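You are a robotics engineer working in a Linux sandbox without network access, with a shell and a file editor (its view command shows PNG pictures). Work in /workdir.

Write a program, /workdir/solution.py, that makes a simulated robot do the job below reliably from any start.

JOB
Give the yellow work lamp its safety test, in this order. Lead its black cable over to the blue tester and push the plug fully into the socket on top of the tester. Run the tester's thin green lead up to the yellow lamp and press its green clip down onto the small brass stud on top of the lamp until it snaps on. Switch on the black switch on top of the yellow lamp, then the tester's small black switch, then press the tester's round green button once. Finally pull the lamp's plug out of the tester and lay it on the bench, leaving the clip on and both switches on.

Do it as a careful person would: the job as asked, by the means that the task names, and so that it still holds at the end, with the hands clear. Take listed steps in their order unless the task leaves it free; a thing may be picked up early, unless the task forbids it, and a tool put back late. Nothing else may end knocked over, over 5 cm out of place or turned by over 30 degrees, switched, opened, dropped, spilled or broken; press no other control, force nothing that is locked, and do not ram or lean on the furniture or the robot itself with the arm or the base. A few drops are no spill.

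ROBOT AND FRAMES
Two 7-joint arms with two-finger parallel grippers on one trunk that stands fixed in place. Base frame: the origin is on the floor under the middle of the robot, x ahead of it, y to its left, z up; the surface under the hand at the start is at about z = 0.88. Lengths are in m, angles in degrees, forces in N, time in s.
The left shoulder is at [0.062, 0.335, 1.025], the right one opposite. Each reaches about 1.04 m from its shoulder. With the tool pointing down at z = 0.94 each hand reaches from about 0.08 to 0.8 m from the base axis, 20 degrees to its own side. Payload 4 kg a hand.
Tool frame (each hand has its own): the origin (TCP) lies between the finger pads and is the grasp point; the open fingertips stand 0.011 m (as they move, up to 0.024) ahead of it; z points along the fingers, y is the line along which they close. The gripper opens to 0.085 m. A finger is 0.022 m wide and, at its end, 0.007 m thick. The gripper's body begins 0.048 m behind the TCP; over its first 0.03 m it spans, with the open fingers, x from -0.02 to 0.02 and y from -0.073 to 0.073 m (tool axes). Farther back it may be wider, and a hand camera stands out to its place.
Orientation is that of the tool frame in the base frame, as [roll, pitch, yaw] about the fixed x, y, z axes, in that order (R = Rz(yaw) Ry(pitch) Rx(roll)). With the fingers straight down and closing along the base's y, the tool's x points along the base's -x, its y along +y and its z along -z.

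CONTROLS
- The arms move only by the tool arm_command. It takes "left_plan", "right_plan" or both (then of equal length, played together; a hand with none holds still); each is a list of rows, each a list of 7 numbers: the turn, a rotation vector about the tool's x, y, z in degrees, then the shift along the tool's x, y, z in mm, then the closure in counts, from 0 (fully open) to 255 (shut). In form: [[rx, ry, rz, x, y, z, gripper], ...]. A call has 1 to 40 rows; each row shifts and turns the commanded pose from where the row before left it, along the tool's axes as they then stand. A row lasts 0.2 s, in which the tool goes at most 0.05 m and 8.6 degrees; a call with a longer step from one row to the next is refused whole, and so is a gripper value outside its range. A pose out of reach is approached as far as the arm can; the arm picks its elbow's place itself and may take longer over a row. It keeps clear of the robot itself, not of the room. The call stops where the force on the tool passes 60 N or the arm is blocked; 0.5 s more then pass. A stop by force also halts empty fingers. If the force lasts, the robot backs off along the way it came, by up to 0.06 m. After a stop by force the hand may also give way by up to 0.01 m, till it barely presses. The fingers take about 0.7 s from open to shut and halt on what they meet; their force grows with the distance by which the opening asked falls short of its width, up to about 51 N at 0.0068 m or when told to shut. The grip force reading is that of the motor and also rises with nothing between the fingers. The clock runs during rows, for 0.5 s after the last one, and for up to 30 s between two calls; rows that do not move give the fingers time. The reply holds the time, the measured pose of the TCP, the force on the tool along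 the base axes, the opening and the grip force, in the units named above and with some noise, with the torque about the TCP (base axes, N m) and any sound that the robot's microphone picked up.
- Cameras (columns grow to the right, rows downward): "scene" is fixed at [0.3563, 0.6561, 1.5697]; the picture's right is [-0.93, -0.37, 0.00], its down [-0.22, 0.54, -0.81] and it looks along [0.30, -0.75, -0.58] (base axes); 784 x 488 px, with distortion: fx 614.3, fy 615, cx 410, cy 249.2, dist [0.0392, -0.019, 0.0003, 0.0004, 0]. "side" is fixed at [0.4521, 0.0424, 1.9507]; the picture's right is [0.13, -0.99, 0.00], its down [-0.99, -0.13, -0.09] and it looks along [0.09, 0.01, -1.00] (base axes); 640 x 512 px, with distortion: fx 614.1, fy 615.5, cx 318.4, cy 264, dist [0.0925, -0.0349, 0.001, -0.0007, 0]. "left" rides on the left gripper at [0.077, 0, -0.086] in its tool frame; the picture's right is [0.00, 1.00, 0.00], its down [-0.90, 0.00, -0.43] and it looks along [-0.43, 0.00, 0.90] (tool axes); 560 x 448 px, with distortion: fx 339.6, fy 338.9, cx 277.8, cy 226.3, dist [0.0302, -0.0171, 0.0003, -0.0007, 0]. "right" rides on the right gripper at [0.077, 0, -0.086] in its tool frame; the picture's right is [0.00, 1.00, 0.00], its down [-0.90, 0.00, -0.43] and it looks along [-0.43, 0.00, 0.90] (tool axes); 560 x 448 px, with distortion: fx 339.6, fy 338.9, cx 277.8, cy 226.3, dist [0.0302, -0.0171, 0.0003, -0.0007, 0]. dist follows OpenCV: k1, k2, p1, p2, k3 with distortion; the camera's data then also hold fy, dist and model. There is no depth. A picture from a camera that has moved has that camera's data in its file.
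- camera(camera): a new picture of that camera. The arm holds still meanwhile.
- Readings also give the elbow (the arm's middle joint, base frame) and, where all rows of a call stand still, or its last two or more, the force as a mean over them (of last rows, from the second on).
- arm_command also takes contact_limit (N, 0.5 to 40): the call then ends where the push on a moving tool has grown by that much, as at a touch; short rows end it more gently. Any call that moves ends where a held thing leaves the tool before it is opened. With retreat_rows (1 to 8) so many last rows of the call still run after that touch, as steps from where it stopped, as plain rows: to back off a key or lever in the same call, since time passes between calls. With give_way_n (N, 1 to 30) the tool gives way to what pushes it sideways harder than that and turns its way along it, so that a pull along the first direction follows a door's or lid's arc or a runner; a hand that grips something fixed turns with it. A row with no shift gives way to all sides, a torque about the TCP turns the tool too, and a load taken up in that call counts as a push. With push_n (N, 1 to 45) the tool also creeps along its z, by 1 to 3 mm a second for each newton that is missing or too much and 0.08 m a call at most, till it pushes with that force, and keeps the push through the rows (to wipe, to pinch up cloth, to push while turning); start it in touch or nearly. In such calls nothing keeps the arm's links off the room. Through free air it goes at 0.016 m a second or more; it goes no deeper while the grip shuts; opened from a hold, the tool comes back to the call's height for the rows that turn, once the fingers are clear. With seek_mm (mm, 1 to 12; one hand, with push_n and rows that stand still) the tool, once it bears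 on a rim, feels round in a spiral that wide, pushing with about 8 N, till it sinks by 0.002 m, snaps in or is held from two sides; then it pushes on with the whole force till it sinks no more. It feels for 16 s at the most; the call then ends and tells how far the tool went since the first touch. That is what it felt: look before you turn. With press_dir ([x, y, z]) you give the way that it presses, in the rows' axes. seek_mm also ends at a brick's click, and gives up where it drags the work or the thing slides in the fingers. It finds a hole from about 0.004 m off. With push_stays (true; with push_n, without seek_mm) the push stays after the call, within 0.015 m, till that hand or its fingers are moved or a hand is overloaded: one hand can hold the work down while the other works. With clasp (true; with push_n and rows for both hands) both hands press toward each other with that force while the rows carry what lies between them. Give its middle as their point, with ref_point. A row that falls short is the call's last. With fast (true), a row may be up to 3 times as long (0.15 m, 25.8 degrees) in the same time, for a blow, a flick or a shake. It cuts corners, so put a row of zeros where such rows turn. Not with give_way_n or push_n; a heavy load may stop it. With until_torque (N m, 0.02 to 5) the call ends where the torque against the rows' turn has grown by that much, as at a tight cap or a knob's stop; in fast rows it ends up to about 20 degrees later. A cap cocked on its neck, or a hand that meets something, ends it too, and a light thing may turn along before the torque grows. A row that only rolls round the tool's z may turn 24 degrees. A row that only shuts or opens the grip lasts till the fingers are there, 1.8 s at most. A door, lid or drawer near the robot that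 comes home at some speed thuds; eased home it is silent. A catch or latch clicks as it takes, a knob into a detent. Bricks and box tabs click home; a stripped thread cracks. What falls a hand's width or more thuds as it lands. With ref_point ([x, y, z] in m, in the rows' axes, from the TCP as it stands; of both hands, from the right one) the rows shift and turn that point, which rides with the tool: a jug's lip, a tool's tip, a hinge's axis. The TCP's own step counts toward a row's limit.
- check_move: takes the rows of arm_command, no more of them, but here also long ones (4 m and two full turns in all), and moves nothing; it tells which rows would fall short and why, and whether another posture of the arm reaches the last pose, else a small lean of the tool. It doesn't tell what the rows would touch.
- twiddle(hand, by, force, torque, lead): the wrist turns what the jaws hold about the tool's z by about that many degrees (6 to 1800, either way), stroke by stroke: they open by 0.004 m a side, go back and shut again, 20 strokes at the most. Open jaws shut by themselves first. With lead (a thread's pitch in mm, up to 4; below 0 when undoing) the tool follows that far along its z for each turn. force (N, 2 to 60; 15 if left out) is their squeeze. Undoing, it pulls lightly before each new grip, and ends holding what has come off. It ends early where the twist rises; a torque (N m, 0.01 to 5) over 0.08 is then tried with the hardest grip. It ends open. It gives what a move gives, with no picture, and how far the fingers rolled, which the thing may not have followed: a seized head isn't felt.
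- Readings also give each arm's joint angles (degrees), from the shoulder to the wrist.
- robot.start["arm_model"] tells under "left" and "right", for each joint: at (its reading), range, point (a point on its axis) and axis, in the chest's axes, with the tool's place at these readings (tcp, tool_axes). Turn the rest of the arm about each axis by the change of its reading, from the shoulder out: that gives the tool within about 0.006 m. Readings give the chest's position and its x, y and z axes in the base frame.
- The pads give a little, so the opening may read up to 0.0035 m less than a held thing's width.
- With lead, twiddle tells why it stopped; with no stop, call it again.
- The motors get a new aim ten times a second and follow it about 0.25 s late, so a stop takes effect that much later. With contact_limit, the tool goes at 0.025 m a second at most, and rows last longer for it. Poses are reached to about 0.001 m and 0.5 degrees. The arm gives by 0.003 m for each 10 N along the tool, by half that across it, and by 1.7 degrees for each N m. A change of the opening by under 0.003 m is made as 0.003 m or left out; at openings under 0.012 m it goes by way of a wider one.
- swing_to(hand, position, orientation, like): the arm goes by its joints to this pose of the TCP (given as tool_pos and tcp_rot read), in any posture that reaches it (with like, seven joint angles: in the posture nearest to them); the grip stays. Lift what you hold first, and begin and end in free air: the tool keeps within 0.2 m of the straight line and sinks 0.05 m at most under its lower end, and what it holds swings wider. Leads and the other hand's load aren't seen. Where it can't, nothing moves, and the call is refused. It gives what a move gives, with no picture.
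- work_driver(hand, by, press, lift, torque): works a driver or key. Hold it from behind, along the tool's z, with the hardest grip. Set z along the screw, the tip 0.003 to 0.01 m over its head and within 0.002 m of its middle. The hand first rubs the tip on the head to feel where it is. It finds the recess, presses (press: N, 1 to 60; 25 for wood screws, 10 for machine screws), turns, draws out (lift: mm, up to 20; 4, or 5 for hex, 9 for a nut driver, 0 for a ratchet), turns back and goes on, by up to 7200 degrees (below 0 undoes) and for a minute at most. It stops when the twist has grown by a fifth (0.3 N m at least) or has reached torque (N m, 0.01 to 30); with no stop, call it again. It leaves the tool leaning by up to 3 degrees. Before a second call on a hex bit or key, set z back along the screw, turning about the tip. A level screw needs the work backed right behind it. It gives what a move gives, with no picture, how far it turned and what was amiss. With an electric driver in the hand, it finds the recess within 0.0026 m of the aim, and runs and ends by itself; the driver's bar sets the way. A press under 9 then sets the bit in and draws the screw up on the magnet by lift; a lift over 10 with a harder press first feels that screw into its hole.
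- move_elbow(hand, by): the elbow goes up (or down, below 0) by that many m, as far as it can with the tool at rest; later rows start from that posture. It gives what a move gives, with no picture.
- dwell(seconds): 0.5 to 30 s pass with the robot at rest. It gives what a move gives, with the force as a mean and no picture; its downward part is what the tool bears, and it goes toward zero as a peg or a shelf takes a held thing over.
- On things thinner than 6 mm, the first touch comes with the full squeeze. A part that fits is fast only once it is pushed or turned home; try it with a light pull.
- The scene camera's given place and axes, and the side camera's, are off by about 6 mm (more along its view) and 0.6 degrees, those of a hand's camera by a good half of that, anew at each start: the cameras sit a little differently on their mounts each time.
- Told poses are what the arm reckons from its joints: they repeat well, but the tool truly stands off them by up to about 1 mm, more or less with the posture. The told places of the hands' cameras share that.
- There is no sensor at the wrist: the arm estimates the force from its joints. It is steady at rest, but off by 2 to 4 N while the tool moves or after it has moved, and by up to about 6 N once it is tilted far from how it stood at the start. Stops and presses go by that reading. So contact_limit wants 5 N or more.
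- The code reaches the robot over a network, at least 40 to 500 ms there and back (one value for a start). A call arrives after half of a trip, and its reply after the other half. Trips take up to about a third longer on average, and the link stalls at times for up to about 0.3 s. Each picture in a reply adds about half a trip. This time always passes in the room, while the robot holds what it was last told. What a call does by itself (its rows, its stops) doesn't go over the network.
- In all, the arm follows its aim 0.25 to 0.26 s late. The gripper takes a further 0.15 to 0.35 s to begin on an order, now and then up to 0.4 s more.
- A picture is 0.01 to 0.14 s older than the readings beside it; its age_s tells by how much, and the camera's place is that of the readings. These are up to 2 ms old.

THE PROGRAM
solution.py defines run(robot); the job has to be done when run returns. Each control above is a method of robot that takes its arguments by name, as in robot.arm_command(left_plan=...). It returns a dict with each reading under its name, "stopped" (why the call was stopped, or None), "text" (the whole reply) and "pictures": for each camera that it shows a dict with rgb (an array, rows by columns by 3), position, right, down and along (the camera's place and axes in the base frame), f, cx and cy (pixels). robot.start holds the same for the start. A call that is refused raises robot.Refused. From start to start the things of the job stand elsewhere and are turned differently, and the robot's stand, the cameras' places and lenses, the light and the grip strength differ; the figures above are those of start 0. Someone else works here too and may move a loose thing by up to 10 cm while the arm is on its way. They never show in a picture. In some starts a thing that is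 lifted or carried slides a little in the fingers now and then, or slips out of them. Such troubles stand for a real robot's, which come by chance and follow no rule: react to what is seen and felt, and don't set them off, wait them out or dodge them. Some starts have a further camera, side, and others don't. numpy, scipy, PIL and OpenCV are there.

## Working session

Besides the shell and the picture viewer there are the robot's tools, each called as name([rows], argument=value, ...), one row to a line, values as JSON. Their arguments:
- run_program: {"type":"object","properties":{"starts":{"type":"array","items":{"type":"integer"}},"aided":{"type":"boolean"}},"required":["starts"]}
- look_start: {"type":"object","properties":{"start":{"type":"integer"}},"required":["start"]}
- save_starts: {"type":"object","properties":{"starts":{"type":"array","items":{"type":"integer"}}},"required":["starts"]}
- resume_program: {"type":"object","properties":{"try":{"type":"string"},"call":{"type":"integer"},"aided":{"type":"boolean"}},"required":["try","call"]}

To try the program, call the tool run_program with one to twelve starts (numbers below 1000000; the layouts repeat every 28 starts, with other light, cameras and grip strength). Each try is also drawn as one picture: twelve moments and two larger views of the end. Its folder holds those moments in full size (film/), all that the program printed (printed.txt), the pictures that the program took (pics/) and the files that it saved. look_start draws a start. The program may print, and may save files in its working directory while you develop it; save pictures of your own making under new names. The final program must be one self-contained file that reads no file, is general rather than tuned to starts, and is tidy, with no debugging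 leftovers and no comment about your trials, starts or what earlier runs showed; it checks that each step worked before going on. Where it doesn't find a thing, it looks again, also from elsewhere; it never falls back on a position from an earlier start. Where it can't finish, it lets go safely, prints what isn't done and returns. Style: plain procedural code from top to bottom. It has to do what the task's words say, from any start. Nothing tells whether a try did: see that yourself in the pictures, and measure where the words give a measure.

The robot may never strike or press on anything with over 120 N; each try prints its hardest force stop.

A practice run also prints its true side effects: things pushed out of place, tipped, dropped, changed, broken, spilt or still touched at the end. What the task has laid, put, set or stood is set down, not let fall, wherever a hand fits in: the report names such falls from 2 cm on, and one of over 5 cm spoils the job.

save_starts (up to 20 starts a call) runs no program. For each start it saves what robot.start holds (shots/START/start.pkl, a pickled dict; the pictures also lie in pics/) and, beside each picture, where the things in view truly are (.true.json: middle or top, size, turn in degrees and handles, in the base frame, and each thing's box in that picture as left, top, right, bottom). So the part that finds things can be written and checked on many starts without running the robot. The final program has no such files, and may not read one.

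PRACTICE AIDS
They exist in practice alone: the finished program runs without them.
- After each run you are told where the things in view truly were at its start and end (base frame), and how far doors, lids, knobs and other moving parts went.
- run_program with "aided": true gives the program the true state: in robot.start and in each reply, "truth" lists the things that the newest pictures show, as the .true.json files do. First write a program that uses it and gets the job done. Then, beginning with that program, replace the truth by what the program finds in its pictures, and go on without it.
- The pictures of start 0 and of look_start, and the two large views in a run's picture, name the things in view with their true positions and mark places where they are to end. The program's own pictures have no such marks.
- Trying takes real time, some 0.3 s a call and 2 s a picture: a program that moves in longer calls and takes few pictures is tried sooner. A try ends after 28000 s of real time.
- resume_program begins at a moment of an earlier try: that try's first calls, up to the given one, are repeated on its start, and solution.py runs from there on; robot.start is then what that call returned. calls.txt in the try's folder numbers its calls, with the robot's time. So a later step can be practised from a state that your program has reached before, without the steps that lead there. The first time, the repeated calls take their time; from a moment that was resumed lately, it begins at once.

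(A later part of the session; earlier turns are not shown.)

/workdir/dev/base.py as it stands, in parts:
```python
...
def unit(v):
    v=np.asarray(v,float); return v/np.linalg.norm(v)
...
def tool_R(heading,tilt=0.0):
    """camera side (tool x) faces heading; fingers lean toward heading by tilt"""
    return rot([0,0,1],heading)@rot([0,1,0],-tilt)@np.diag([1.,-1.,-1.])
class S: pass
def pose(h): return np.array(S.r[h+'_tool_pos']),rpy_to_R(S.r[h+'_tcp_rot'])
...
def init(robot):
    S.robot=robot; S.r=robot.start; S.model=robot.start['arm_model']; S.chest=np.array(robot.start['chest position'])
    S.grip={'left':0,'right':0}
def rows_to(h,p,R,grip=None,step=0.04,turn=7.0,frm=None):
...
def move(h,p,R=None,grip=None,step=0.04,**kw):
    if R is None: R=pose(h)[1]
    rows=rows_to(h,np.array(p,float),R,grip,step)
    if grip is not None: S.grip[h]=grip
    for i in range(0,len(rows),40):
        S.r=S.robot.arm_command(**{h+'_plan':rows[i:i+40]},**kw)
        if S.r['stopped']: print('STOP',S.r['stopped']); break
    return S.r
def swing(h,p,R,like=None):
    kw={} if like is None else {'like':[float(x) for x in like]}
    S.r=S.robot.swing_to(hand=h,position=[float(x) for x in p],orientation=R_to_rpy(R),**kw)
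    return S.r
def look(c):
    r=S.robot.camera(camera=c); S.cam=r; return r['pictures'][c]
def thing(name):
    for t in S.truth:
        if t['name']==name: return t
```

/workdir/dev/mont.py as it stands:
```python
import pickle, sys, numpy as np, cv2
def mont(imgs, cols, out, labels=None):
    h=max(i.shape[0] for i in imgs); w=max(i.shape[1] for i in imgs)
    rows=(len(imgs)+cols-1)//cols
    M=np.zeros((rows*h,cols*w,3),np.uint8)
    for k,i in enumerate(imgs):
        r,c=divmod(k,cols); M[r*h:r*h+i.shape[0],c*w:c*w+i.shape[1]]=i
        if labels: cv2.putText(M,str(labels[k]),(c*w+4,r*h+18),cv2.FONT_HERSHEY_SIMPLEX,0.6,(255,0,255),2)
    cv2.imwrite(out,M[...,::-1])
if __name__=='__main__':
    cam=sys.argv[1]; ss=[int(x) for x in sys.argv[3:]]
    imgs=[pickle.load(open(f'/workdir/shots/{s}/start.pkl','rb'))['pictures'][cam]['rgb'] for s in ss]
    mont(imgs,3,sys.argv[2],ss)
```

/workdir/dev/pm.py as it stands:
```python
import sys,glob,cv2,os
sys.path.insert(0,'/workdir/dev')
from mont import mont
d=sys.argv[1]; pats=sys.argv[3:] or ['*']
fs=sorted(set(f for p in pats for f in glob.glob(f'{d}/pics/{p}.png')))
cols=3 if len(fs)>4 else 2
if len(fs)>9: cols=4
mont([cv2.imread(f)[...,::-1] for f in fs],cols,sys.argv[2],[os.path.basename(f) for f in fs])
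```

View /tmp/v/a.png

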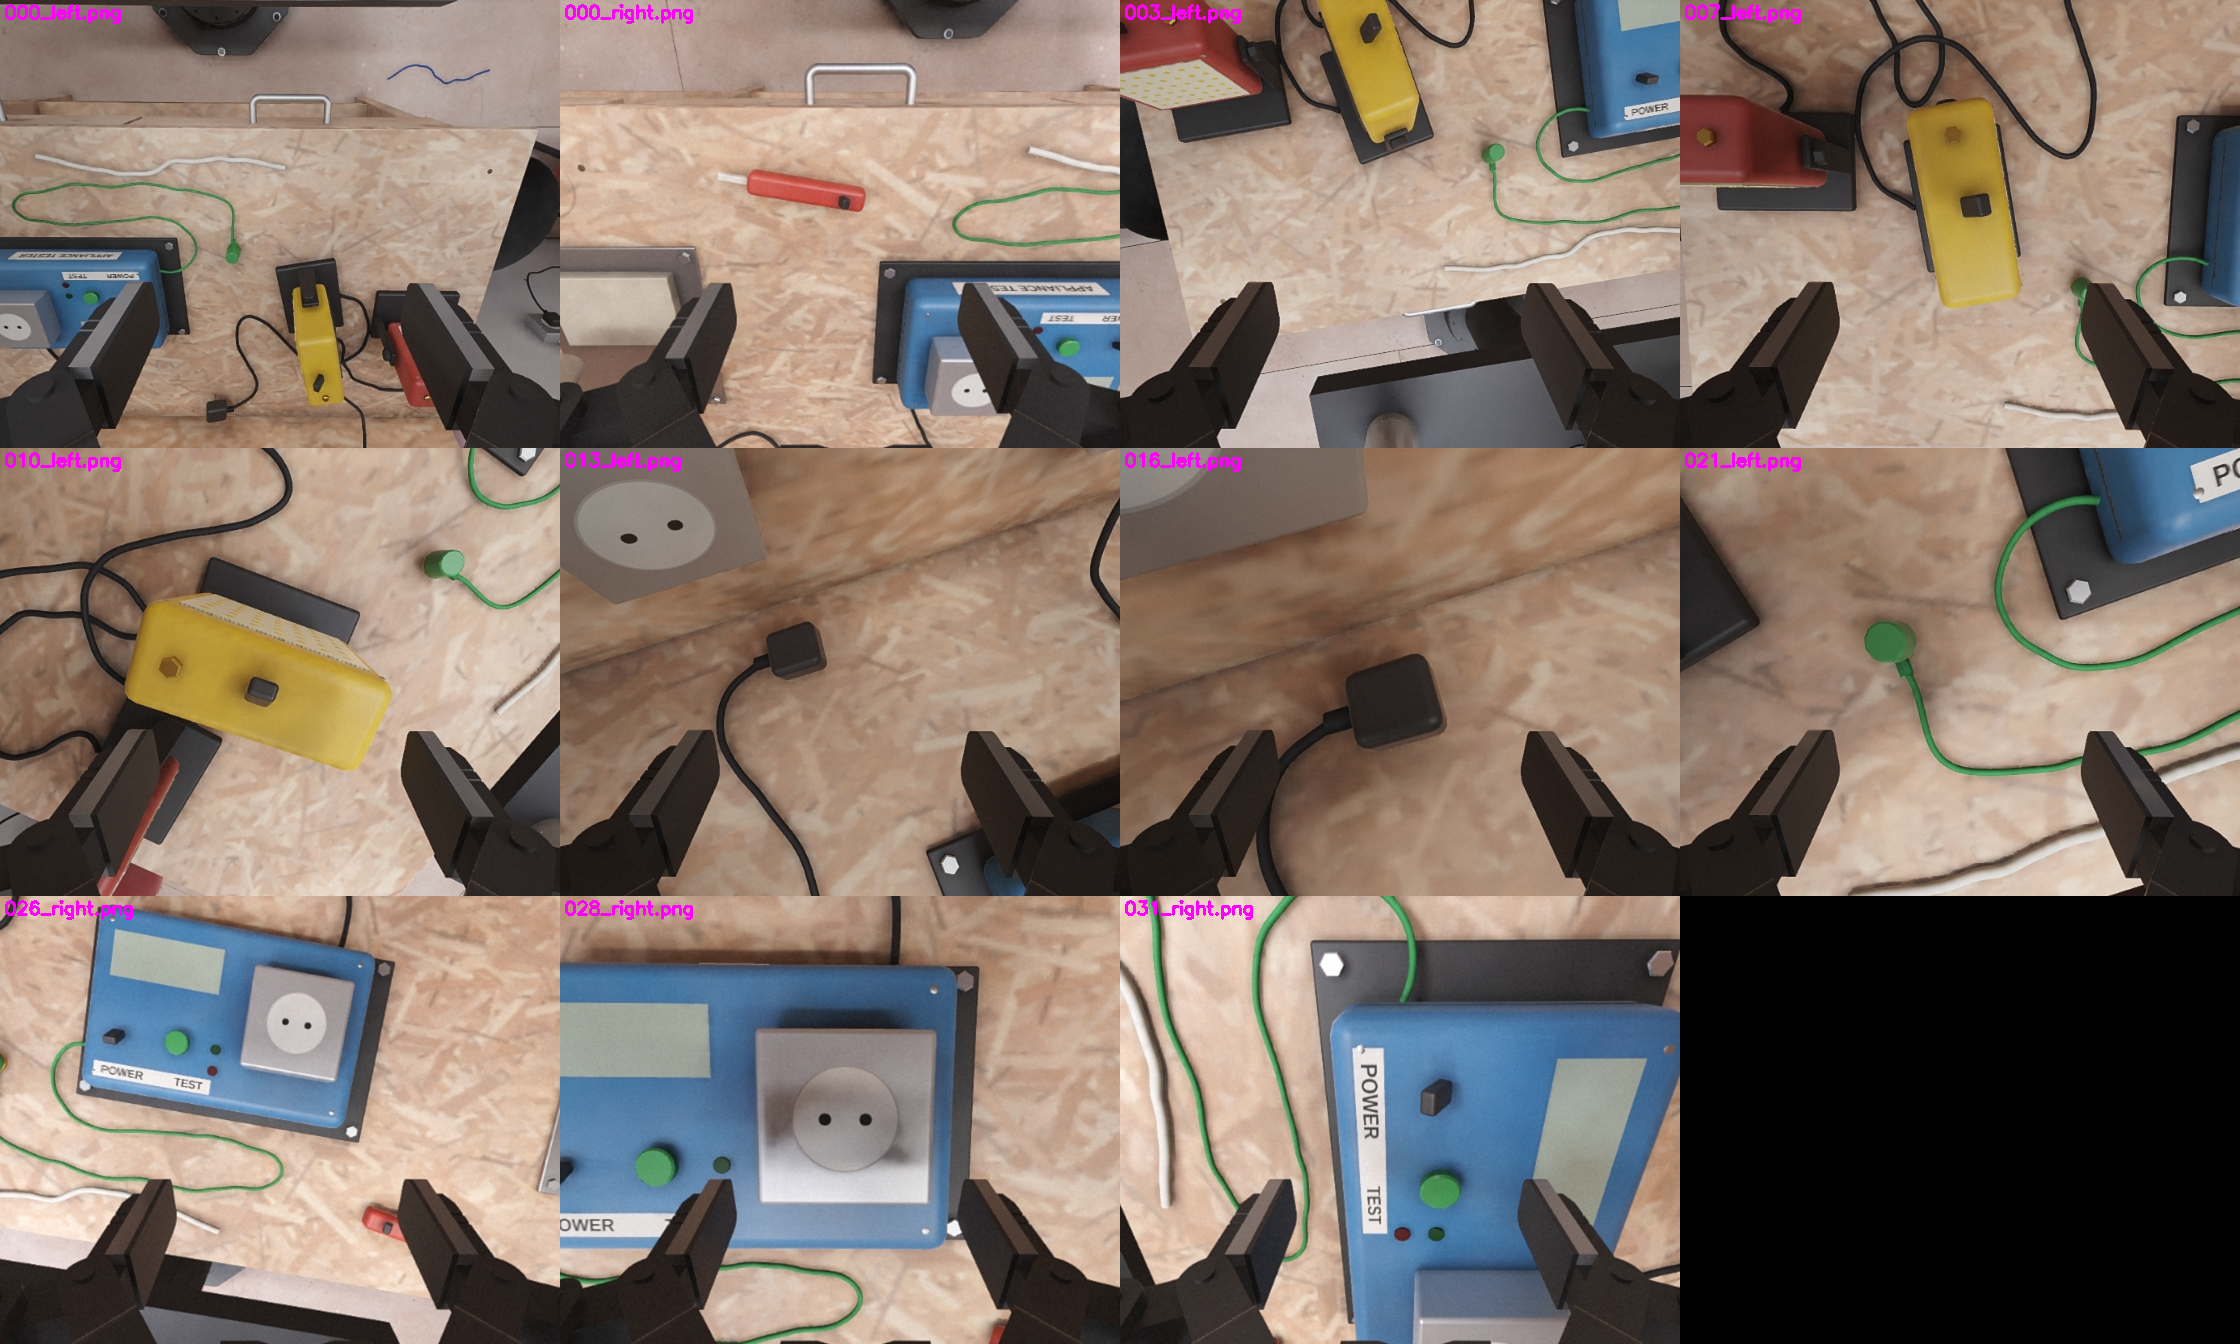

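View /tmp/v/b.png

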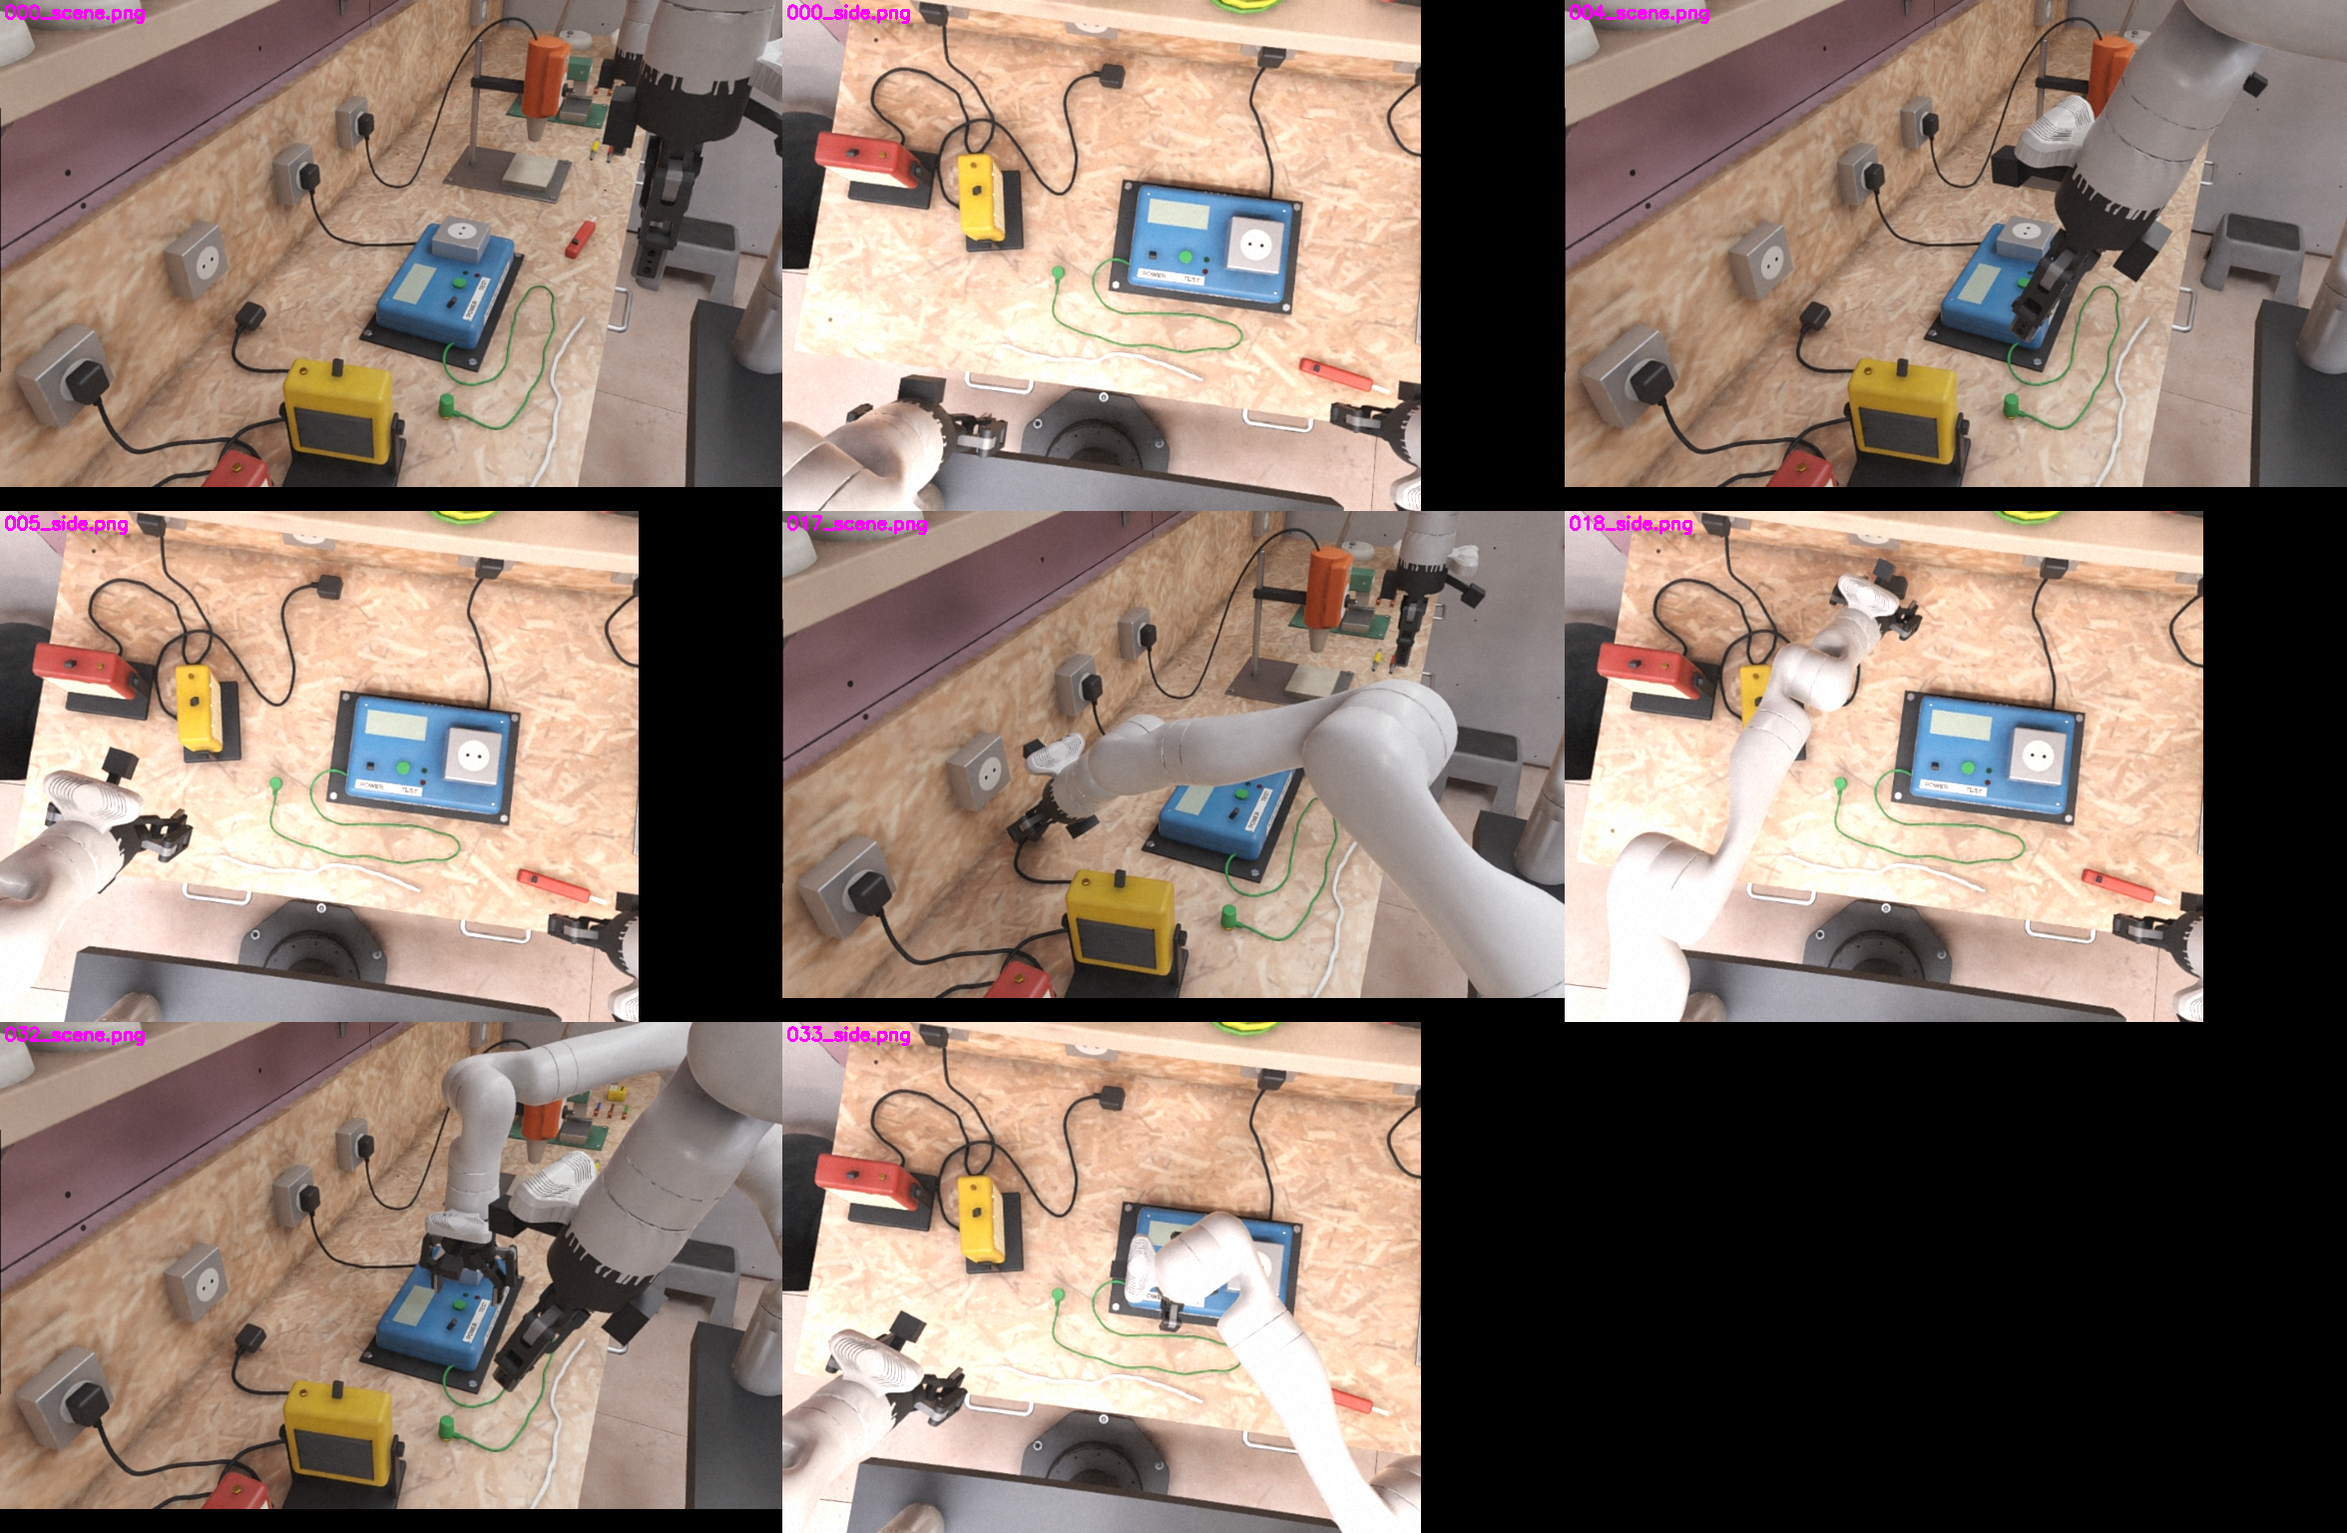

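```bash
cd /workdir; cat >> dev/base.py <<'E'
def rep(h,tag=''):
    p,R=pose(h); q=S.r[h+'_joint angles']
    print(tag,h,'t',S.r['time_s'],np.round(p,4),S.r[h+'_tcp_rot'],'q',q,'F',S.r[h+'_wrist_force'],'T',S.r[h+'_ft_torque'],'w',S.r[h+'_width'],S.r[h+'_grip_force'],S.r['stopped'],[l for l in S.r['text'].split('\n') if not l.startswith(('left','right','chest','time_s'))])
def grip(h,g,n=1):
    S.grip[h]=g; S.r=S.robot.arm_command(**{h+'_plan':[[0,0,0,0,0,0,g]]*n}); return S.r
def cnt(w): return int(np.clip(round(255*(1-w/0.085)),0,255))
def tr(*names):
    for t in S.cam.get('truth',[]):
        if t['name'] in names: print('   truth',{k:t[k] for k in t if k in('name','centre','yaw','tilt','now','foot_top_z')})
def cam_pose(target,frm_dir,dist,up=(0,0,1)):
    """tool pose whose camera looks at target along frm_dir"""
    a=unit(frm_dir); r=unit(np.cross(a,up)); d=np.cross(a,r)
    C=np.array([[0,1,0],[-0.902,0,-0.432],[-0.432,0,0.902]])
    R=np.array([r,d,a]).T@C
    return np.array(target)-a*dist-R@np.array([0.077,0,-0.086]),R
E
cat dev/base.py > solution.py; cat >> solution.py <<'E'

def run(robot):
    init(robot)
    S.truth=robot.start['truth']
    P='yellow task lamp plug'
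    pl=thing(P); out=np.array(thing('test outlet on top of the appliance tester')['centre'])
    c=np.array(pl['centre']); hd=pl['yaw']-90
    swing('left',[0.40,0.25,1.25],tool_R(-10,30)); rep('left')
    swing('right',[0.3,-0.4,1.2],tool_R(30,20)); rep('right')
    R=tool_R(hd,30); z=R[:,2]
    body=c+[0,0,0.0095]
    g=body-z*0.0175
    move('left',[0.6,0.05,1.2],R); rep('left')
    move('left',g-z*0.10,R); rep('left'); look('left')
    move('left',g-z*0.05,R,grip=cnt(0.06)); rep('left'); look('left')
    move('left',g,R,step=0.02); rep('left'); look('left')
    grip('left',255); rep('left'); look('left'); tr(P)
    move('left',g+[0,0,0.05],R,step=0.02); rep('left'); look('left'); tr(P)
    R2=tool_R(-45,30)
    tgt=np.array([0.56,-0.05,1.10])
    move('left',tgt,R2); rep('left'); look('left'); tr(P)
    b=tgt+R2[:,2]*0.0175
    for d in ([0.7,0.7,-0.2],[0.7,0.7,-0.0],[0.2,1,-0.2]):
        p,Rr=cam_pose(b+[0,0,-0.03],d,0.19)
        print(robot.check_move(right_plan=rows_to('right',p,Rr))['text'])
        try:
            move('right',p,Rr); rep('right'); look('right'); tr(P)
        except robot.Refused as e: print(e)
    look('side');look('scene')
    move('right',[0.3,-0.4,1.2],tool_R(30,20)); rep('right')
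    R=tool_R(0,30); z=R[:,2]
    home=np.array([out[0],out[1],0.975+0.013])-z*0.0175
    move('left',home+[0,0,0.06],R); rep('left'); look('left'); tr(P)
    move('left',home+[0,0,0.025],R); rep('left'); look('left'); tr(P)
    for k in range(16):
        move('left',pose('left')[0]*[0,0,1]+home*[1,1,0]+[0,0,-0.003],R); rep('left')
        if abs(S.r['left_wrist_force'][2])>45: break
    look('left'); tr(P); look('side');look('scene')
    for k in range(14):
        move('left',pose('left')[0]*[0,0,1]+home*[1,1,0]+[0,0,0.004],R); rep('left')
    look('left'); tr(P)
E
```

```text
(no output)
```

run_program(starts=[17], aided=true)

```text
start 17: the program ran to its end; ended at 81 s after 65 calls; force stops 0; side effects: task lamp plug is still touched; picture: runs/005_start17/film.png
truly, at the start (base frame, m): yellow task lamp plug middle [0.797, 0.086, 0.902], turned 80.0 degrees; test outlet on top of the appliance tester middle [0.55, -0.195, 0.958], turned 90.0 degrees; yellow task lamp middle [0.553, 0.233, 0.967], turned -173.0 degrees; yellow task lamp switch middle [0.552, 0.238, 1.06], turned to -0.0 degrees (shut 0.0, open 60.0); appliance tester power switch middle [0.515, -0.035, 0.95], turned to -0.0 degrees (shut 0.0, open 60.0); appliance tester test button middle [0.52, -0.09, 0.944], slid to -0.0 (shut 0.0, open 0.004); voltage pen switch middle [0.367, -0.333, 0.908], turned to -0.0 degrees (shut 0.0, open 60.0); voltage pen middle [0.357, -0.385, 0.891], turned 170.0 degrees; heat gun dial middle [0.455, -0.6, 1.095], turned to 0.0 degrees (shut 0.0, open 120.0); electrician bench second drawer middle [0.476, -0.312, 0.762], slid to 0.0 (shut 0.0, open 0.34); earth test lead middle [0.409, -0.034, 0.883]; heat gun lead middle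 [0.712, -0.528, 1.041]; green earth clip middle [0.47, 0.12, 0.897], turned -90.0 degrees; red task lamp switch middle [0.595, 0.43, 1.06], turned to -0.0 degrees (shut 0.0, open 60.0); ceiling rose middle [0.71, 0.21, 1.467], turned -88.0 degrees; white flex offcut middle [0.332, 0.025, 0.883]
truly, at the end (base frame, m): yellow task lamp plug middle [0.55, -0.195, 1.012], turned 90.0 degrees; test outlet on top of the appliance tester middle [0.55, -0.195, 0.958], turned 90.0 degrees; yellow task lamp middle [0.553, 0.233, 0.967], turned -173.0 degrees; yellow task lamp switch middle [0.552, 0.238, 1.06], turned to -0.0 degrees (shut 0.0, open 60.0); appliance tester power switch middle [0.515, -0.035, 0.95], turned to -0.0 degrees (shut 0.0, open 60.0); appliance tester test button middle [0.52, -0.09, 0.944], slid to -0.0 (shut 0.0, open 0.004); yellow task lamp lead middle [0.655, -0.028, 0.929]; appliance tester lead middle [0.757, -0.199, 0.917]; voltage pen switch middle [0.367, -0.333, 0.908], turned to -0.0 degrees (shut 0.0, open 60.0); earth test lead middle [0.409, -0.034, 0.883]; voltage pen middle [0.357, -0.385, 0.891], turned 170.0 degrees; appliance tester plug middle [0.841, -0.17, 1.04], turned -90.0 degrees; electrician bench second drawer middle [0.476, -0.312, 0.762], slid to 0.0 (shut 0.0, open 0.34); white flex offcut middle [0.332, 0.025, 0.883]; green earth clip middle [0.47, 0.12, 0.897], turned -90.0 degrees; heat gun plug middle [0.841, -0.41, 1.04], turned -90.0 degrees
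truly, parts that move: yellow task lamp switch turns from 0 (shut) to 60 (open) degrees: -0 at the start, -0 to -0 on the way, -0 at the end; appliance tester power switch turns from 0 (shut) to 60 (open) degrees: -0 at the start, -0 to -0 on the way, -0 at the end; appliance tester test button slides from 0 (shut) to 4 (open) mm: -0 at the start, -0 to -0 on the way, -0 at the end; voltage pen switch turns from 0 (shut) to 60 (open) degrees: -0 at the start, -0 to -0 on the way, -0 at the end; heat gun dial turns from 0 (shut) to 120 (open) degrees: 0 at the start, 0 to 0 on the way, 0 at the end; electrician bench second drawer slides from 0 (shut) to 340 (open) mm: 0 at the start, 0 to 0 on the way, 0 at the end; red task lamp switch turns from 0 (shut) to 60 (open) degrees: -0 at the start, -0 to -0 on the way, -0 at the end; electrician bench first drawer slides from 0 (shut) to 340 (open) mm: 0 at the start, 0 to 0 on the way, 0 at the end
.4, 0.01] w 0.036 45.5 None ['stops so far: 1']
 left t 69.5 [ 0.5408 -0.1954  1.0068] [-180.0, -29.9, -0.1] q [-100.7, -65.1, -90.7, 48.7, -56.6, 79.0, -27.3] F [-13.5, 0.4, 18.8] T [-0.37, 0.44, -0.04] w 0.036 45.0 None ['stops so far: 1']
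 left t 70.4 [ 0.541  -0.1955  1.0069] [-179.9, -29.7, -0.2] q [-101.0, -65.1, -90.8, 48.3, -56.6, 79.4, -27.4] F [-13.5, -0.6, 13.4] T [-0.42, 0.42, -0.05] w 0.036 45.6 None ['stops so far: 1']
 left t 71.4 [ 0.541  -0.1955  1.0068] [-179.9, -29.7, 0.1] q [-101.0, -65.1, -90.8, 48.1, -56.6, 79.5, -27.7] F [-12.8, -0.6, 8.6] T [-0.34, 0.47, -0.19] w 0.036 44.9 None ['stops so far: 1']
 left t 72.4 [ 0.5408 -0.1955  1.0068] [-179.9, -29.9, -0.1] q [-100.7, -65.2, -90.7, 48.5, -56.6, 79.2, -27.5] F [-13.8, -0.3, 4.1] T [-0.51, 0.5, -0.13] w 0.036 45.4 None ['stops so far: 1']
 left t 73.3 [ 0.541  -0.1955  1.0069] [-179.8, -29.7, -0.2] q [-100.9, -65.1, -90.7, 48.2, -56.6, 79.5, -27.5] F [-13.1, -0.7, -0.6] T [-0.57, 0.49, -0.15] w 0.036 45.7 None ['stops so far: 1']
 left t 74.3 [ 0.541  -0.1955  1.0069] [-179.8, -29.7, -0.3] q [-100.9, -65.1, -90.8, 48.4, -56.6, 79.4, -27.3] F [-12.1, -3.1, -5.2] T [-0.47, 0.54, -0.1] w 0.036 45.0 None ['stops so far: 1']
 left t 75.3 [ 0.5407 -0.1954  1.0069] [-179.9, -30.0, -0.1] q [-100.5, -65.1, -90.5, 48.8, -56.6, 79.0, -27.4] F [-11.9, -2.5, -10.2] T [-0.4, 0.57, -0.19] w 0.036 44.2 None ['stops so far: 1']
 left t 76.2 [ 0.541  -0.1954  1.0069] [-179.9, -29.7, -0.1] q [-100.8, -65.1, -90.7, 48.4, -56.6, 79.4, -27.4] F [-12.2, -3.1, -14.6] T [-0.45, 0.59, -0.2] w 0.036 45.4 None ['stops so far: 1']
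 left t 77.2 [ 0.5409 -0.1948  1.0137] [179.8, -30.0, 0.1] q [-100.8, -64.6, -90.4, 48.2, -56.5, 79.6, -27.6] F [-12.9, -4.7, -10.8] T [-0.31, 0.55, -0.32] w 0.036 45.5 None ['stops so far: 1']
 left t 78.1 [ 0.5516 -0.1877  1.0281] [180.0, -31.9, 0.9] q [-101.2, -64.2, -89.3, 47.6, -55.7, 79.3, -28.0] F [-2.5, -1.2, -0.8] T [-0.01, -0.21, -0.02] w 0.036 45.0 None ['stops so far: 1']
 left t 79.1 [ 0.5409 -0.195   1.0325] [-179.7, -30.3, -0.4] q [-101.8, -63.5, -90.0, 45.2, -55.7, 81.8, -28.3] F [-0.2, -1.3, -0.1] T [0.07, 0.04, -0.03] w 0.036 45.1 None ['stops so far: 1']
 left t 80.1 [ 0.5415 -0.1953  1.0367] [179.9, -29.8, 0.3] q [-102.5, -63.1, -90.2, 43.8, -55.8, 82.9, -29.1] F [-0.9, -1.1, 0.2] T [-0.1, 0.06, -0.1] w 0.036 45.5 None ['stops so far: 1']
   truth {'name': 'yellow task lamp plug', 'centre': [0.55, -0.195, 1.013], 'yaw': 90.0, 'tilt': 0, 'foot_top_z': [0.99, 1.035]}
```

```bash
cd /workdir; cut -c1-260 runs/005_start17/printed.txt; python3 dev/pm.py runs/005_start17 /tmp/v/a.png '0[0-9][1-9]_left' '0[1-9]0_left' '0[1-9]*right'
```

```text
 left t 7.0 [0.3998 0.2504 1.2499] [-179.9, -30.0, -10.2] q [-64.3, -25.0, -38.0, 87.9, -32.0, 85.9, 30.6] F [-1.7, -1.9, 0.7] T [0.09, 0.12, 0.15] w 0.0852 0.0 None []
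 right t 16.3 [ 0.3004 -0.4003  1.2002] [-179.9, -20.1, 30.0] q [54.9, -35.3, 37.7, 95.6, 16.8, 92.6, 14.9] F [0.3, 1.4, -3.7] T [0.08, -0.09, 0.04] w 0.0852 0.1 None []
 left t 18.7 [0.6008 0.0506 1.1999] [-179.9, -29.7, -9.9] q [-114.4, -38.0, -94.9, 57.3, -46.2, 83.1, 8.7] F [-1.9, -0.7, 0.3] T [-0.14, -0.22, -0.02] w 0.0852 0.0 None []
 left t 20.6 [0.7397 0.0951 1.0147] [179.9, -30.2, -10.0] q [-131.9, -53.1, -107.6, 64.0, -61.4, 64.6, 23.3] F [-1.3, -1.9, 1.0] T [0.14, -0.1, 0.05] w 0.0852 0.1 None []
 left t 22.2 [0.7636 0.0914 0.9696] [179.9, -30.2, -10.0] q [-134.4, -57.7, -109.9, 62.5, -64.4, 61.5, 23.9] F [-3.2, -2.4, 1.6] T [0.23, -0.14, 0.12] w 0.0604 0.0 None []
 left t 24.0 [0.7886 0.088  0.926 ] [180.0, -29.9, -10.0] q [-137.3, -62.6, -111.9, 58.8, -66.8, 59.5, 23.2] F [-1.7, -0.1, 0.8] T [-0.15, -0.2, 0.07] w 0.0604 0.1 None []
 left t 26.4 [0.7883 0.0881 0.9264] [180.0, -29.9, -10.0] q [-137.2, -62.5, -111.9, 58.9, -66.8, 59.5, 23.3] F [-1.5, 0.3, 0.6] T [-0.19, -0.17, 0.03] w 0.036 45.3 None []
   truth {'name': 'yellow task lamp plug', 'centre': [0.797, 0.087, 0.903], 'yaw': 80.0, 'tilt': 1, 'foot_top_z': [0.88, 0.925]}
 left t 28.2 [0.7883 0.0878 0.9765] [180.0, -29.9, -9.9] q [-138.3, -59.9, -109.8, 53.8, -64.2, 65.1, 19.6] F [-1.0, -0.5, 0.0] T [-0.01, 0.01, -0.04] w 0.036 44.8 None []
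   truth {'name': 'yellow task lamp plug', 'centre': [0.797, 0.085, 0.953], 'yaw': 80.0, 'tilt': 1, 'foot_top_z': [0.93, 0.976]}
 left t 31.1 [ 0.5597 -0.0507  1.1002] [-179.9, -30.1, -44.9] q [-110.4, -36.6, -108.7, 73.9, -54.8, 69.8, 44.2] F [-1.1, -0.5, -2.3] T [-0.04, -0.08, -0.04] w 0.036 45.1 None []
   truth {'name': 'yellow task lamp plug', 'centre': [0.566, -0.057, 1.076], 'yaw': 45.0, 'tilt': 1, 'foot_top_z': [1.053, 1.099]}
right hand would fall short: row 8, 9, 10, 11, 12, 13 (row 8: joint 4 at its end (1 is at the shoulder); short by 0.009 m and 2.0 degrees; another posture of the arm reaches the last pose)
 right t 34.7 [ 0.4225 -0.2319  1.105 ] [-172.0, -69.4, 31.7] q [72.6, -45.0, 59.5, 144.9, 34.4, -1.4, 3.6] F [2.1, -1.1, -3.2] T [0.44, -0.24, 0.59] w 0.0852 0.2 None []
   truth {'name': 'yellow task lamp plug', 'centre': [0.566, -0.057, 1.076], 'yaw': 45.0, 'tilt': 1, 'foot_top_z': [1.053, 1.099]}
right hand would fall short: row 1, 2, 3, 4, 5, 6, 7 (row 1: joint 4 at its end (1 is at the shoulder); short by 0.023 m and 6.0 degrees; another posture of the arm reaches the last pose)
 right t 36.5 [ 0.424  -0.2315  1.1049] [-172.2, -69.9, 31.8] q [73.0, -44.8, 60.4, 145.2, 34.6, -2.6, 4.0] F [1.2, -1.0, -2.8] T [0.36, -0.33, 0.31] w 0.0852 0.1 None []
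   truth {'name': 'yellow task lamp plug', 'centre': [0.566, -0.057, 1.076], 'yaw': 45.0, 'tilt': 1, 'foot_top_z': [1.053, 1.099]}
every row is in reach
STOP stopped in row 8 (right hand): the arm was blocked (upper arm on something outside); the commanded pose is now the measured one
 right t 40.2 [ 0.5161 -0.1659  1.0551] [-31.8, -84.9, -80.6] q [113.6, -102.7, 79.2, 125.4, 52.6, 15.5, 37.3] F [2.0, -1.0, -6.3] T [1.02, -0.35, 0.47] w 0.0852 0.0 stopped in row 8 (right hand): the arm was blocked (upper arm on something outside); the comma
   truth {'name': 'yellow task lamp plug', 'centre': [0.566, -0.057, 1.076], 'yaw': 45.0, 'tilt': 1, 'foot_top_z': [1.053, 1.099]}
 right t 44.6 [ 0.2994 -0.3988  1.1995] [-179.9, -20.3, 29.9] q [63.3, -39.2, 36.3, 95.9, 21.8, 95.1, 6.5] F [1.7, -0.9, -3.0] T [0.39, 0.24, 0.05] w 0.0852 0.0 None ['stops so far: 1']
 left t 47.5 [ 0.5404 -0.1953  1.0634] [-180.0, -29.9, 0.0] q [-104.2, -61.4, -90.1, 39.3, -55.2, 86.1, -30.3] F [-0.8, -0.9, 0.5] T [-0.07, -0.08, 0.02] w 0.036 45.1 None ['stops so far: 1']
   truth {'name': 'yellow task lamp plug', 'centre': [0.55, -0.195, 1.04], 'yaw': 90.0, 'tilt': 1, 'foot_top_z': [1.017, 1.062]}
 left t 49.6 [ 0.5423 -0.1945  1.0285] [-180.0, -29.9, 0.0] q [-101.9, -63.6, -90.3, 45.5, -56.0, 81.5, -28.2] F [-1.9, -1.2, 1.7] T [-0.06, -0.08, -0.05] w 0.036 44.9 None ['stops so far: 1']
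   truth {'name': 'yellow task lamp plug', 'centre': [0.551, -0.194, 1.005], 'yaw': 90.0, 'tilt': 1, 'foot_top_z': [0.982, 1.028]}
 left t 51.0 [ 0.5413 -0.1948  1.0251] [-180.0, -29.9, 0.0] q [-101.6, -63.9, -90.4, 46.1, -56.0, 81.1, -28.2] F [-2.5, -1.6, 1.4] T [-0.03, -0.09, 0.01] w 0.036 45.5 None ['stops so far: 1']
 left t 51.9 [ 0.5412 -0.1951  1.0221] [-179.8, -30.4, -0.2] q [-101.1, -64.2, -90.1, 46.9, -55.9, 80.4, -27.9] F [-1.6, -0.5, 0.9] T [-0.19, 0.04, -0.01] w 0.036 45.3 None ['stops so far: 1']
 left t 52.9 [ 0.5417 -0.1953  1.0199] [179.9, -29.9, -0.1] q [-101.4, -64.2, -90.5, 46.9, -56.2, 80.5, -27.8] F [-1.5, -0.3, 0.7] T [-0.16, -0.01, 0.01] w 0.036 44.9 None ['stops so far: 1']
 left t 53.9 [ 0.5407 -0.195   1.0166] [179.8, -29.9, 0.3] q [-101.0, -64.4, -90.4, 47.5, -56.3, 80.2, -28.0] F [-0.4, -0.5, 0.1] T [-0.09, 0.09, -0.02] w 0.036 45.4 None ['stops so far: 1']
 left t 54.8 [ 0.5406 -0.195   1.0164] [179.8, -30.0, 0.4] q [-100.9, -64.5, -90.4, 47.7, -56.3, 80.0, -28.0] F [-1.1, -0.2, 4.0] T [-0.07, 0.07, -0.01] w 0.036 45.1 None ['stops so far: 1']
 left t 55.8 [ 0.5403 -0.1953  1.0157] [-179.7, -30.4, -0.4] q [-100.6, -64.6, -90.3, 48.0, -56.1, 79.6, -27.4] F [-2.5, -0.5, 6.4] T [0.02, 0.08, 0.09] w 0.036 45.4 None ['stops so far: 1']
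 left t 56.7 [ 0.5408 -0.1951  1.015 ] [179.9, -30.0, 0.2] q [-101.0, -64.6, -90.5, 47.7, -56.3, 79.9, -27.9] F [-5.5, 1.2, 9.4] T [0.09, 0.05, 0.06] w 0.036 45.8 None ['stops so far: 1']
 left t 57.7 [ 0.5408 -0.1954  1.0143] [-180.0, -29.8, 0.0] q [-101.2, -64.6, -90.6, 47.4, -56.4, 80.1, -27.8] F [-6.9, 1.1, 12.4] T [0.02, 0.09, 0.09] w 0.036 45.4 None ['stops so far: 1']
 left t 58.7 [ 0.5409 -0.1953  1.0087] [179.9, -29.8, 0.0] q [-100.8, -64.9, -90.7, 48.4, -56.6, 79.3, -27.5] F [-5.1, 0.7, 9.2] T [-0.18, 0.22, 0.15] w 0.036 45.4 None ['stops so far: 1']
 left t 59.6 [ 0.5406 -0.1951  1.0086] [179.8, -30.2, 0.0] q [-100.4, -65.0, -90.6, 49.2, -56.6, 78.7, -27.1] F [-6.7, 0.8, 13.0] T [-0.13, 0.36, 0.21] w 0.036 45.2 None ['stops so far: 1']
 left t 60.6 [ 0.5405 -0.195   1.0085] [179.6, -30.3, 0.0] q [-100.1, -64.9, -90.5, 49.7, -56.7, 78.3, -27.0] F [-6.8, 0.6, 16.5] T [-0.15, 0.31, 0.2] w 0.036 45.3 None ['stops so far: 1']
 left t 61.5 [ 0.5406 -0.1953  1.0079] [180.0, -30.0, 0.0] q [-100.6, -65.1, -90.6, 48.6, -56.5, 79.1, -27.5] F [-10.2, 2.4, 19.5] T [-0.22, 0.26, -0.01] w 0.036 45.0 None ['stops so far: 1']
 left t 62.5 [ 0.5407 -0.1954  1.0079] [180.0, -30.0, 0.0] q [-100.8, -65.1, -90.7, 48.5, -56.5, 79.2, -27.6] F [-12.7, 3.7, 22.9] T [-0.16, 0.38, 0.03] w 0.036 45.3 None ['stops so far: 1']
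 left t 63.5 [ 0.5407 -0.1955  1.0072] [-179.9, -29.9, 0.0] q [-100.8, -65.1, -90.7, 48.4, -56.5, 79.2, -27.6] F [-11.7, 1.9, 25.3] T [-0.21, 0.32, 0.03] w 0.036 45.5 None ['stops so far: 1']
 left t 64.4 [ 0.5407 -0.1954  1.0072] [-180.0, -30.0, 0.0] q [-100.7, -65.1, -90.7, 48.6, -56.6, 79.1, -27.5] F [-13.6, 2.5, 29.3] T [-0.2, 0.34, 0.01] w 0.036 45.4 None ['stops so far: 1']
 left t 65.4 [ 0.5407 -0.1954  1.0069] [179.9, -30.0, 0.0] q [-100.6, -65.1, -90.7, 48.8, -56.6, 78.9, -27.4] F [-15.2, 2.8, 32.6] T [-0.19, 0.36, 0.01] w 0.036 45.6 None ['stops so far: 1']
   truth {'name': 'yellow task lamp plug', 'centre': [0.55, -0.195, 0.983], 'yaw': 90.0, 'tilt': 1, 'foot_top_z': [0.96, 1.006]}
 left t 67.6 [ 0.5408 -0.1954  1.0069] [179.9, -29.9, 0.0] q [-100.8, -65.1, -90.8, 48.6, -56.6, 79.1, -27.4] F [-14.6, 2.1, 28.4] T [-0.24, 0.37, 0.02] w 0.036 45.4 None ['stops so far: 1']
 left t 68.5 [ 0.5411 -0.1954  1.0069] [-180.0, -29.5, -0.1] q [-101.2, -65.0, -90.9, 48.1, -56.7, 79.5, -27.5] F [-15.0, 1.5, 24.1] T [-0.32, 0.4, 0.01] w 0.036 45.5 None ['stops so far: 1']
 left t 69.5 [ 0.5408 -0.1954  1.0068] [-180.0, -29.9, -0.1] q [-100.7, -65.1, -90.7, 48.7, -56.6, 79.0, -27.3] F [-13.5, 0.4, 18.8] T [-0.37, 0.44, -0.04] w 0.036 45.0 None ['stops so far: 1']
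 left t 70.4 [ 0.541  -0.1955  1.0069] [-179.9, -29.7, -0.2] q [-101.0, -65.1, -90.8, 48.3, -56.6, 79.4, -27.4] F [-13.5, -0.6, 13.4] T [-0.42, 0.42, -0.05] w 0.036 45.6 None ['stops so far: 1']
 left t 71.4 [ 0.541  -0.1955  1.0068] [-179.9, -29.7, 0.1] q [-101.0, -65.1, -90.8, 48.1, -56.6, 79.5, -27.7] F [-12.8, -0.6, 8.6] T [-0.34, 0.47, -0.19] w 0.036 44.9 None ['stops so far: 1']
 left t 72.4 [ 0.5408 -0.1955  1.0068] [-179.9, -29.9, -0.1] q [-100.7, -65.2, -90.7, 48.5, -56.6, 79.2, -27.5] F [-13.8, -0.3, 4.1] T [-0.51, 0.5, -0.13] w 0.036 45.4 None ['stops so far: 1']
 left t 73.3 [ 0.541  -0.1955  1.0069] [-179.8, -29.7, -0.2] q [-100.9, -65.1, -90.7, 48.2, -56.6, 79.5, -27.5] F [-13.1, -0.7, -0.6] T [-0.57, 0.49, -0.15] w 0.036 45.7 None ['stops so far: 1']
 left t 74.3 [ 0.541  -0.1955  1.0069] [-179.8, -29.7, -0.3] q [-100.9, -65.1, -90.8, 48.4, -56.6, 79.4, -27.3] F [-12.1, -3.1, -5.2] T [-0.47, 0.54, -0.1] w 0.036 45.0 None ['stops so far: 1']
 left t 75.3 [ 0.5407 -0.1954  1.0069] [-179.9, -30.0, -0.1] q [-100.5, -65.1, -90.5, 48.8, -56.6, 79.0, -27.4] F [-11.9, -2.5, -10.2] T [-0.4, 0.57, -0.19] w 0.036 44.2 None ['stops so far: 1']
 left t 76.2 [ 0.541  -0.1954  1.0069] [-179.9, -29.7, -0.1] q [-100.8, -65.1, -90.7, 48.4, -56.6, 79.4, -27.4] F [-12.2, -3.1, -14.6] T [-0.45, 0.59, -0.2] w 0.036 45.4 None ['stops so far: 1']
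 left t 77.2 [ 0.5409 -0.1948  1.0137] [179.8, -30.0, 0.1] q [-100.8, -64.6, -90.4, 48.2, -56.5, 79.6, -27.6] F [-12.9, -4.7, -10.8] T [-0.31, 0.55, -0.32] w 0.036 45.5 None ['stops so far: 1']
 left t 78.1 [ 0.5516 -0.1877  1.0281] [180.0, -31.9, 0.9] q [-101.2, -64.2, -89.3, 47.6, -55.7, 79.3, -28.0] F [-2.5, -1.2, -0.8] T [-0.01, -0.21, -0.02] w 0.036 45.0 None ['stops so far: 1']
 left t 79.1 [ 0.5409 -0.195   1.0325] [-179.7, -30.3, -0.4] q [-101.8, -63.5, -90.0, 45.2, -55.7, 81.8, -28.3] F [-0.2, -1.3, -0.1] T [0.07, 0.04, -0.03] w 0.036 45.1 None ['stops so far: 1']
 left t 80.1 [ 0.5415 -0.1953  1.0367] [179.9, -29.8, 0.3] q [-102.5, -63.1, -90.2, 43.8, -55.8, 82.9, -29.1] F [-0.9, -1.1, 0.2] T [-0.1, 0.06, -0.1] w 0.036 45.5 None ['stops so far: 1']
   truth {'name': 'yellow task lamp plug', 'centre': [0.55, -0.195, 1.013], 'yaw': 90.0, 'tilt': 0, 'foot_top_z': [0.99, 1.035]}
```

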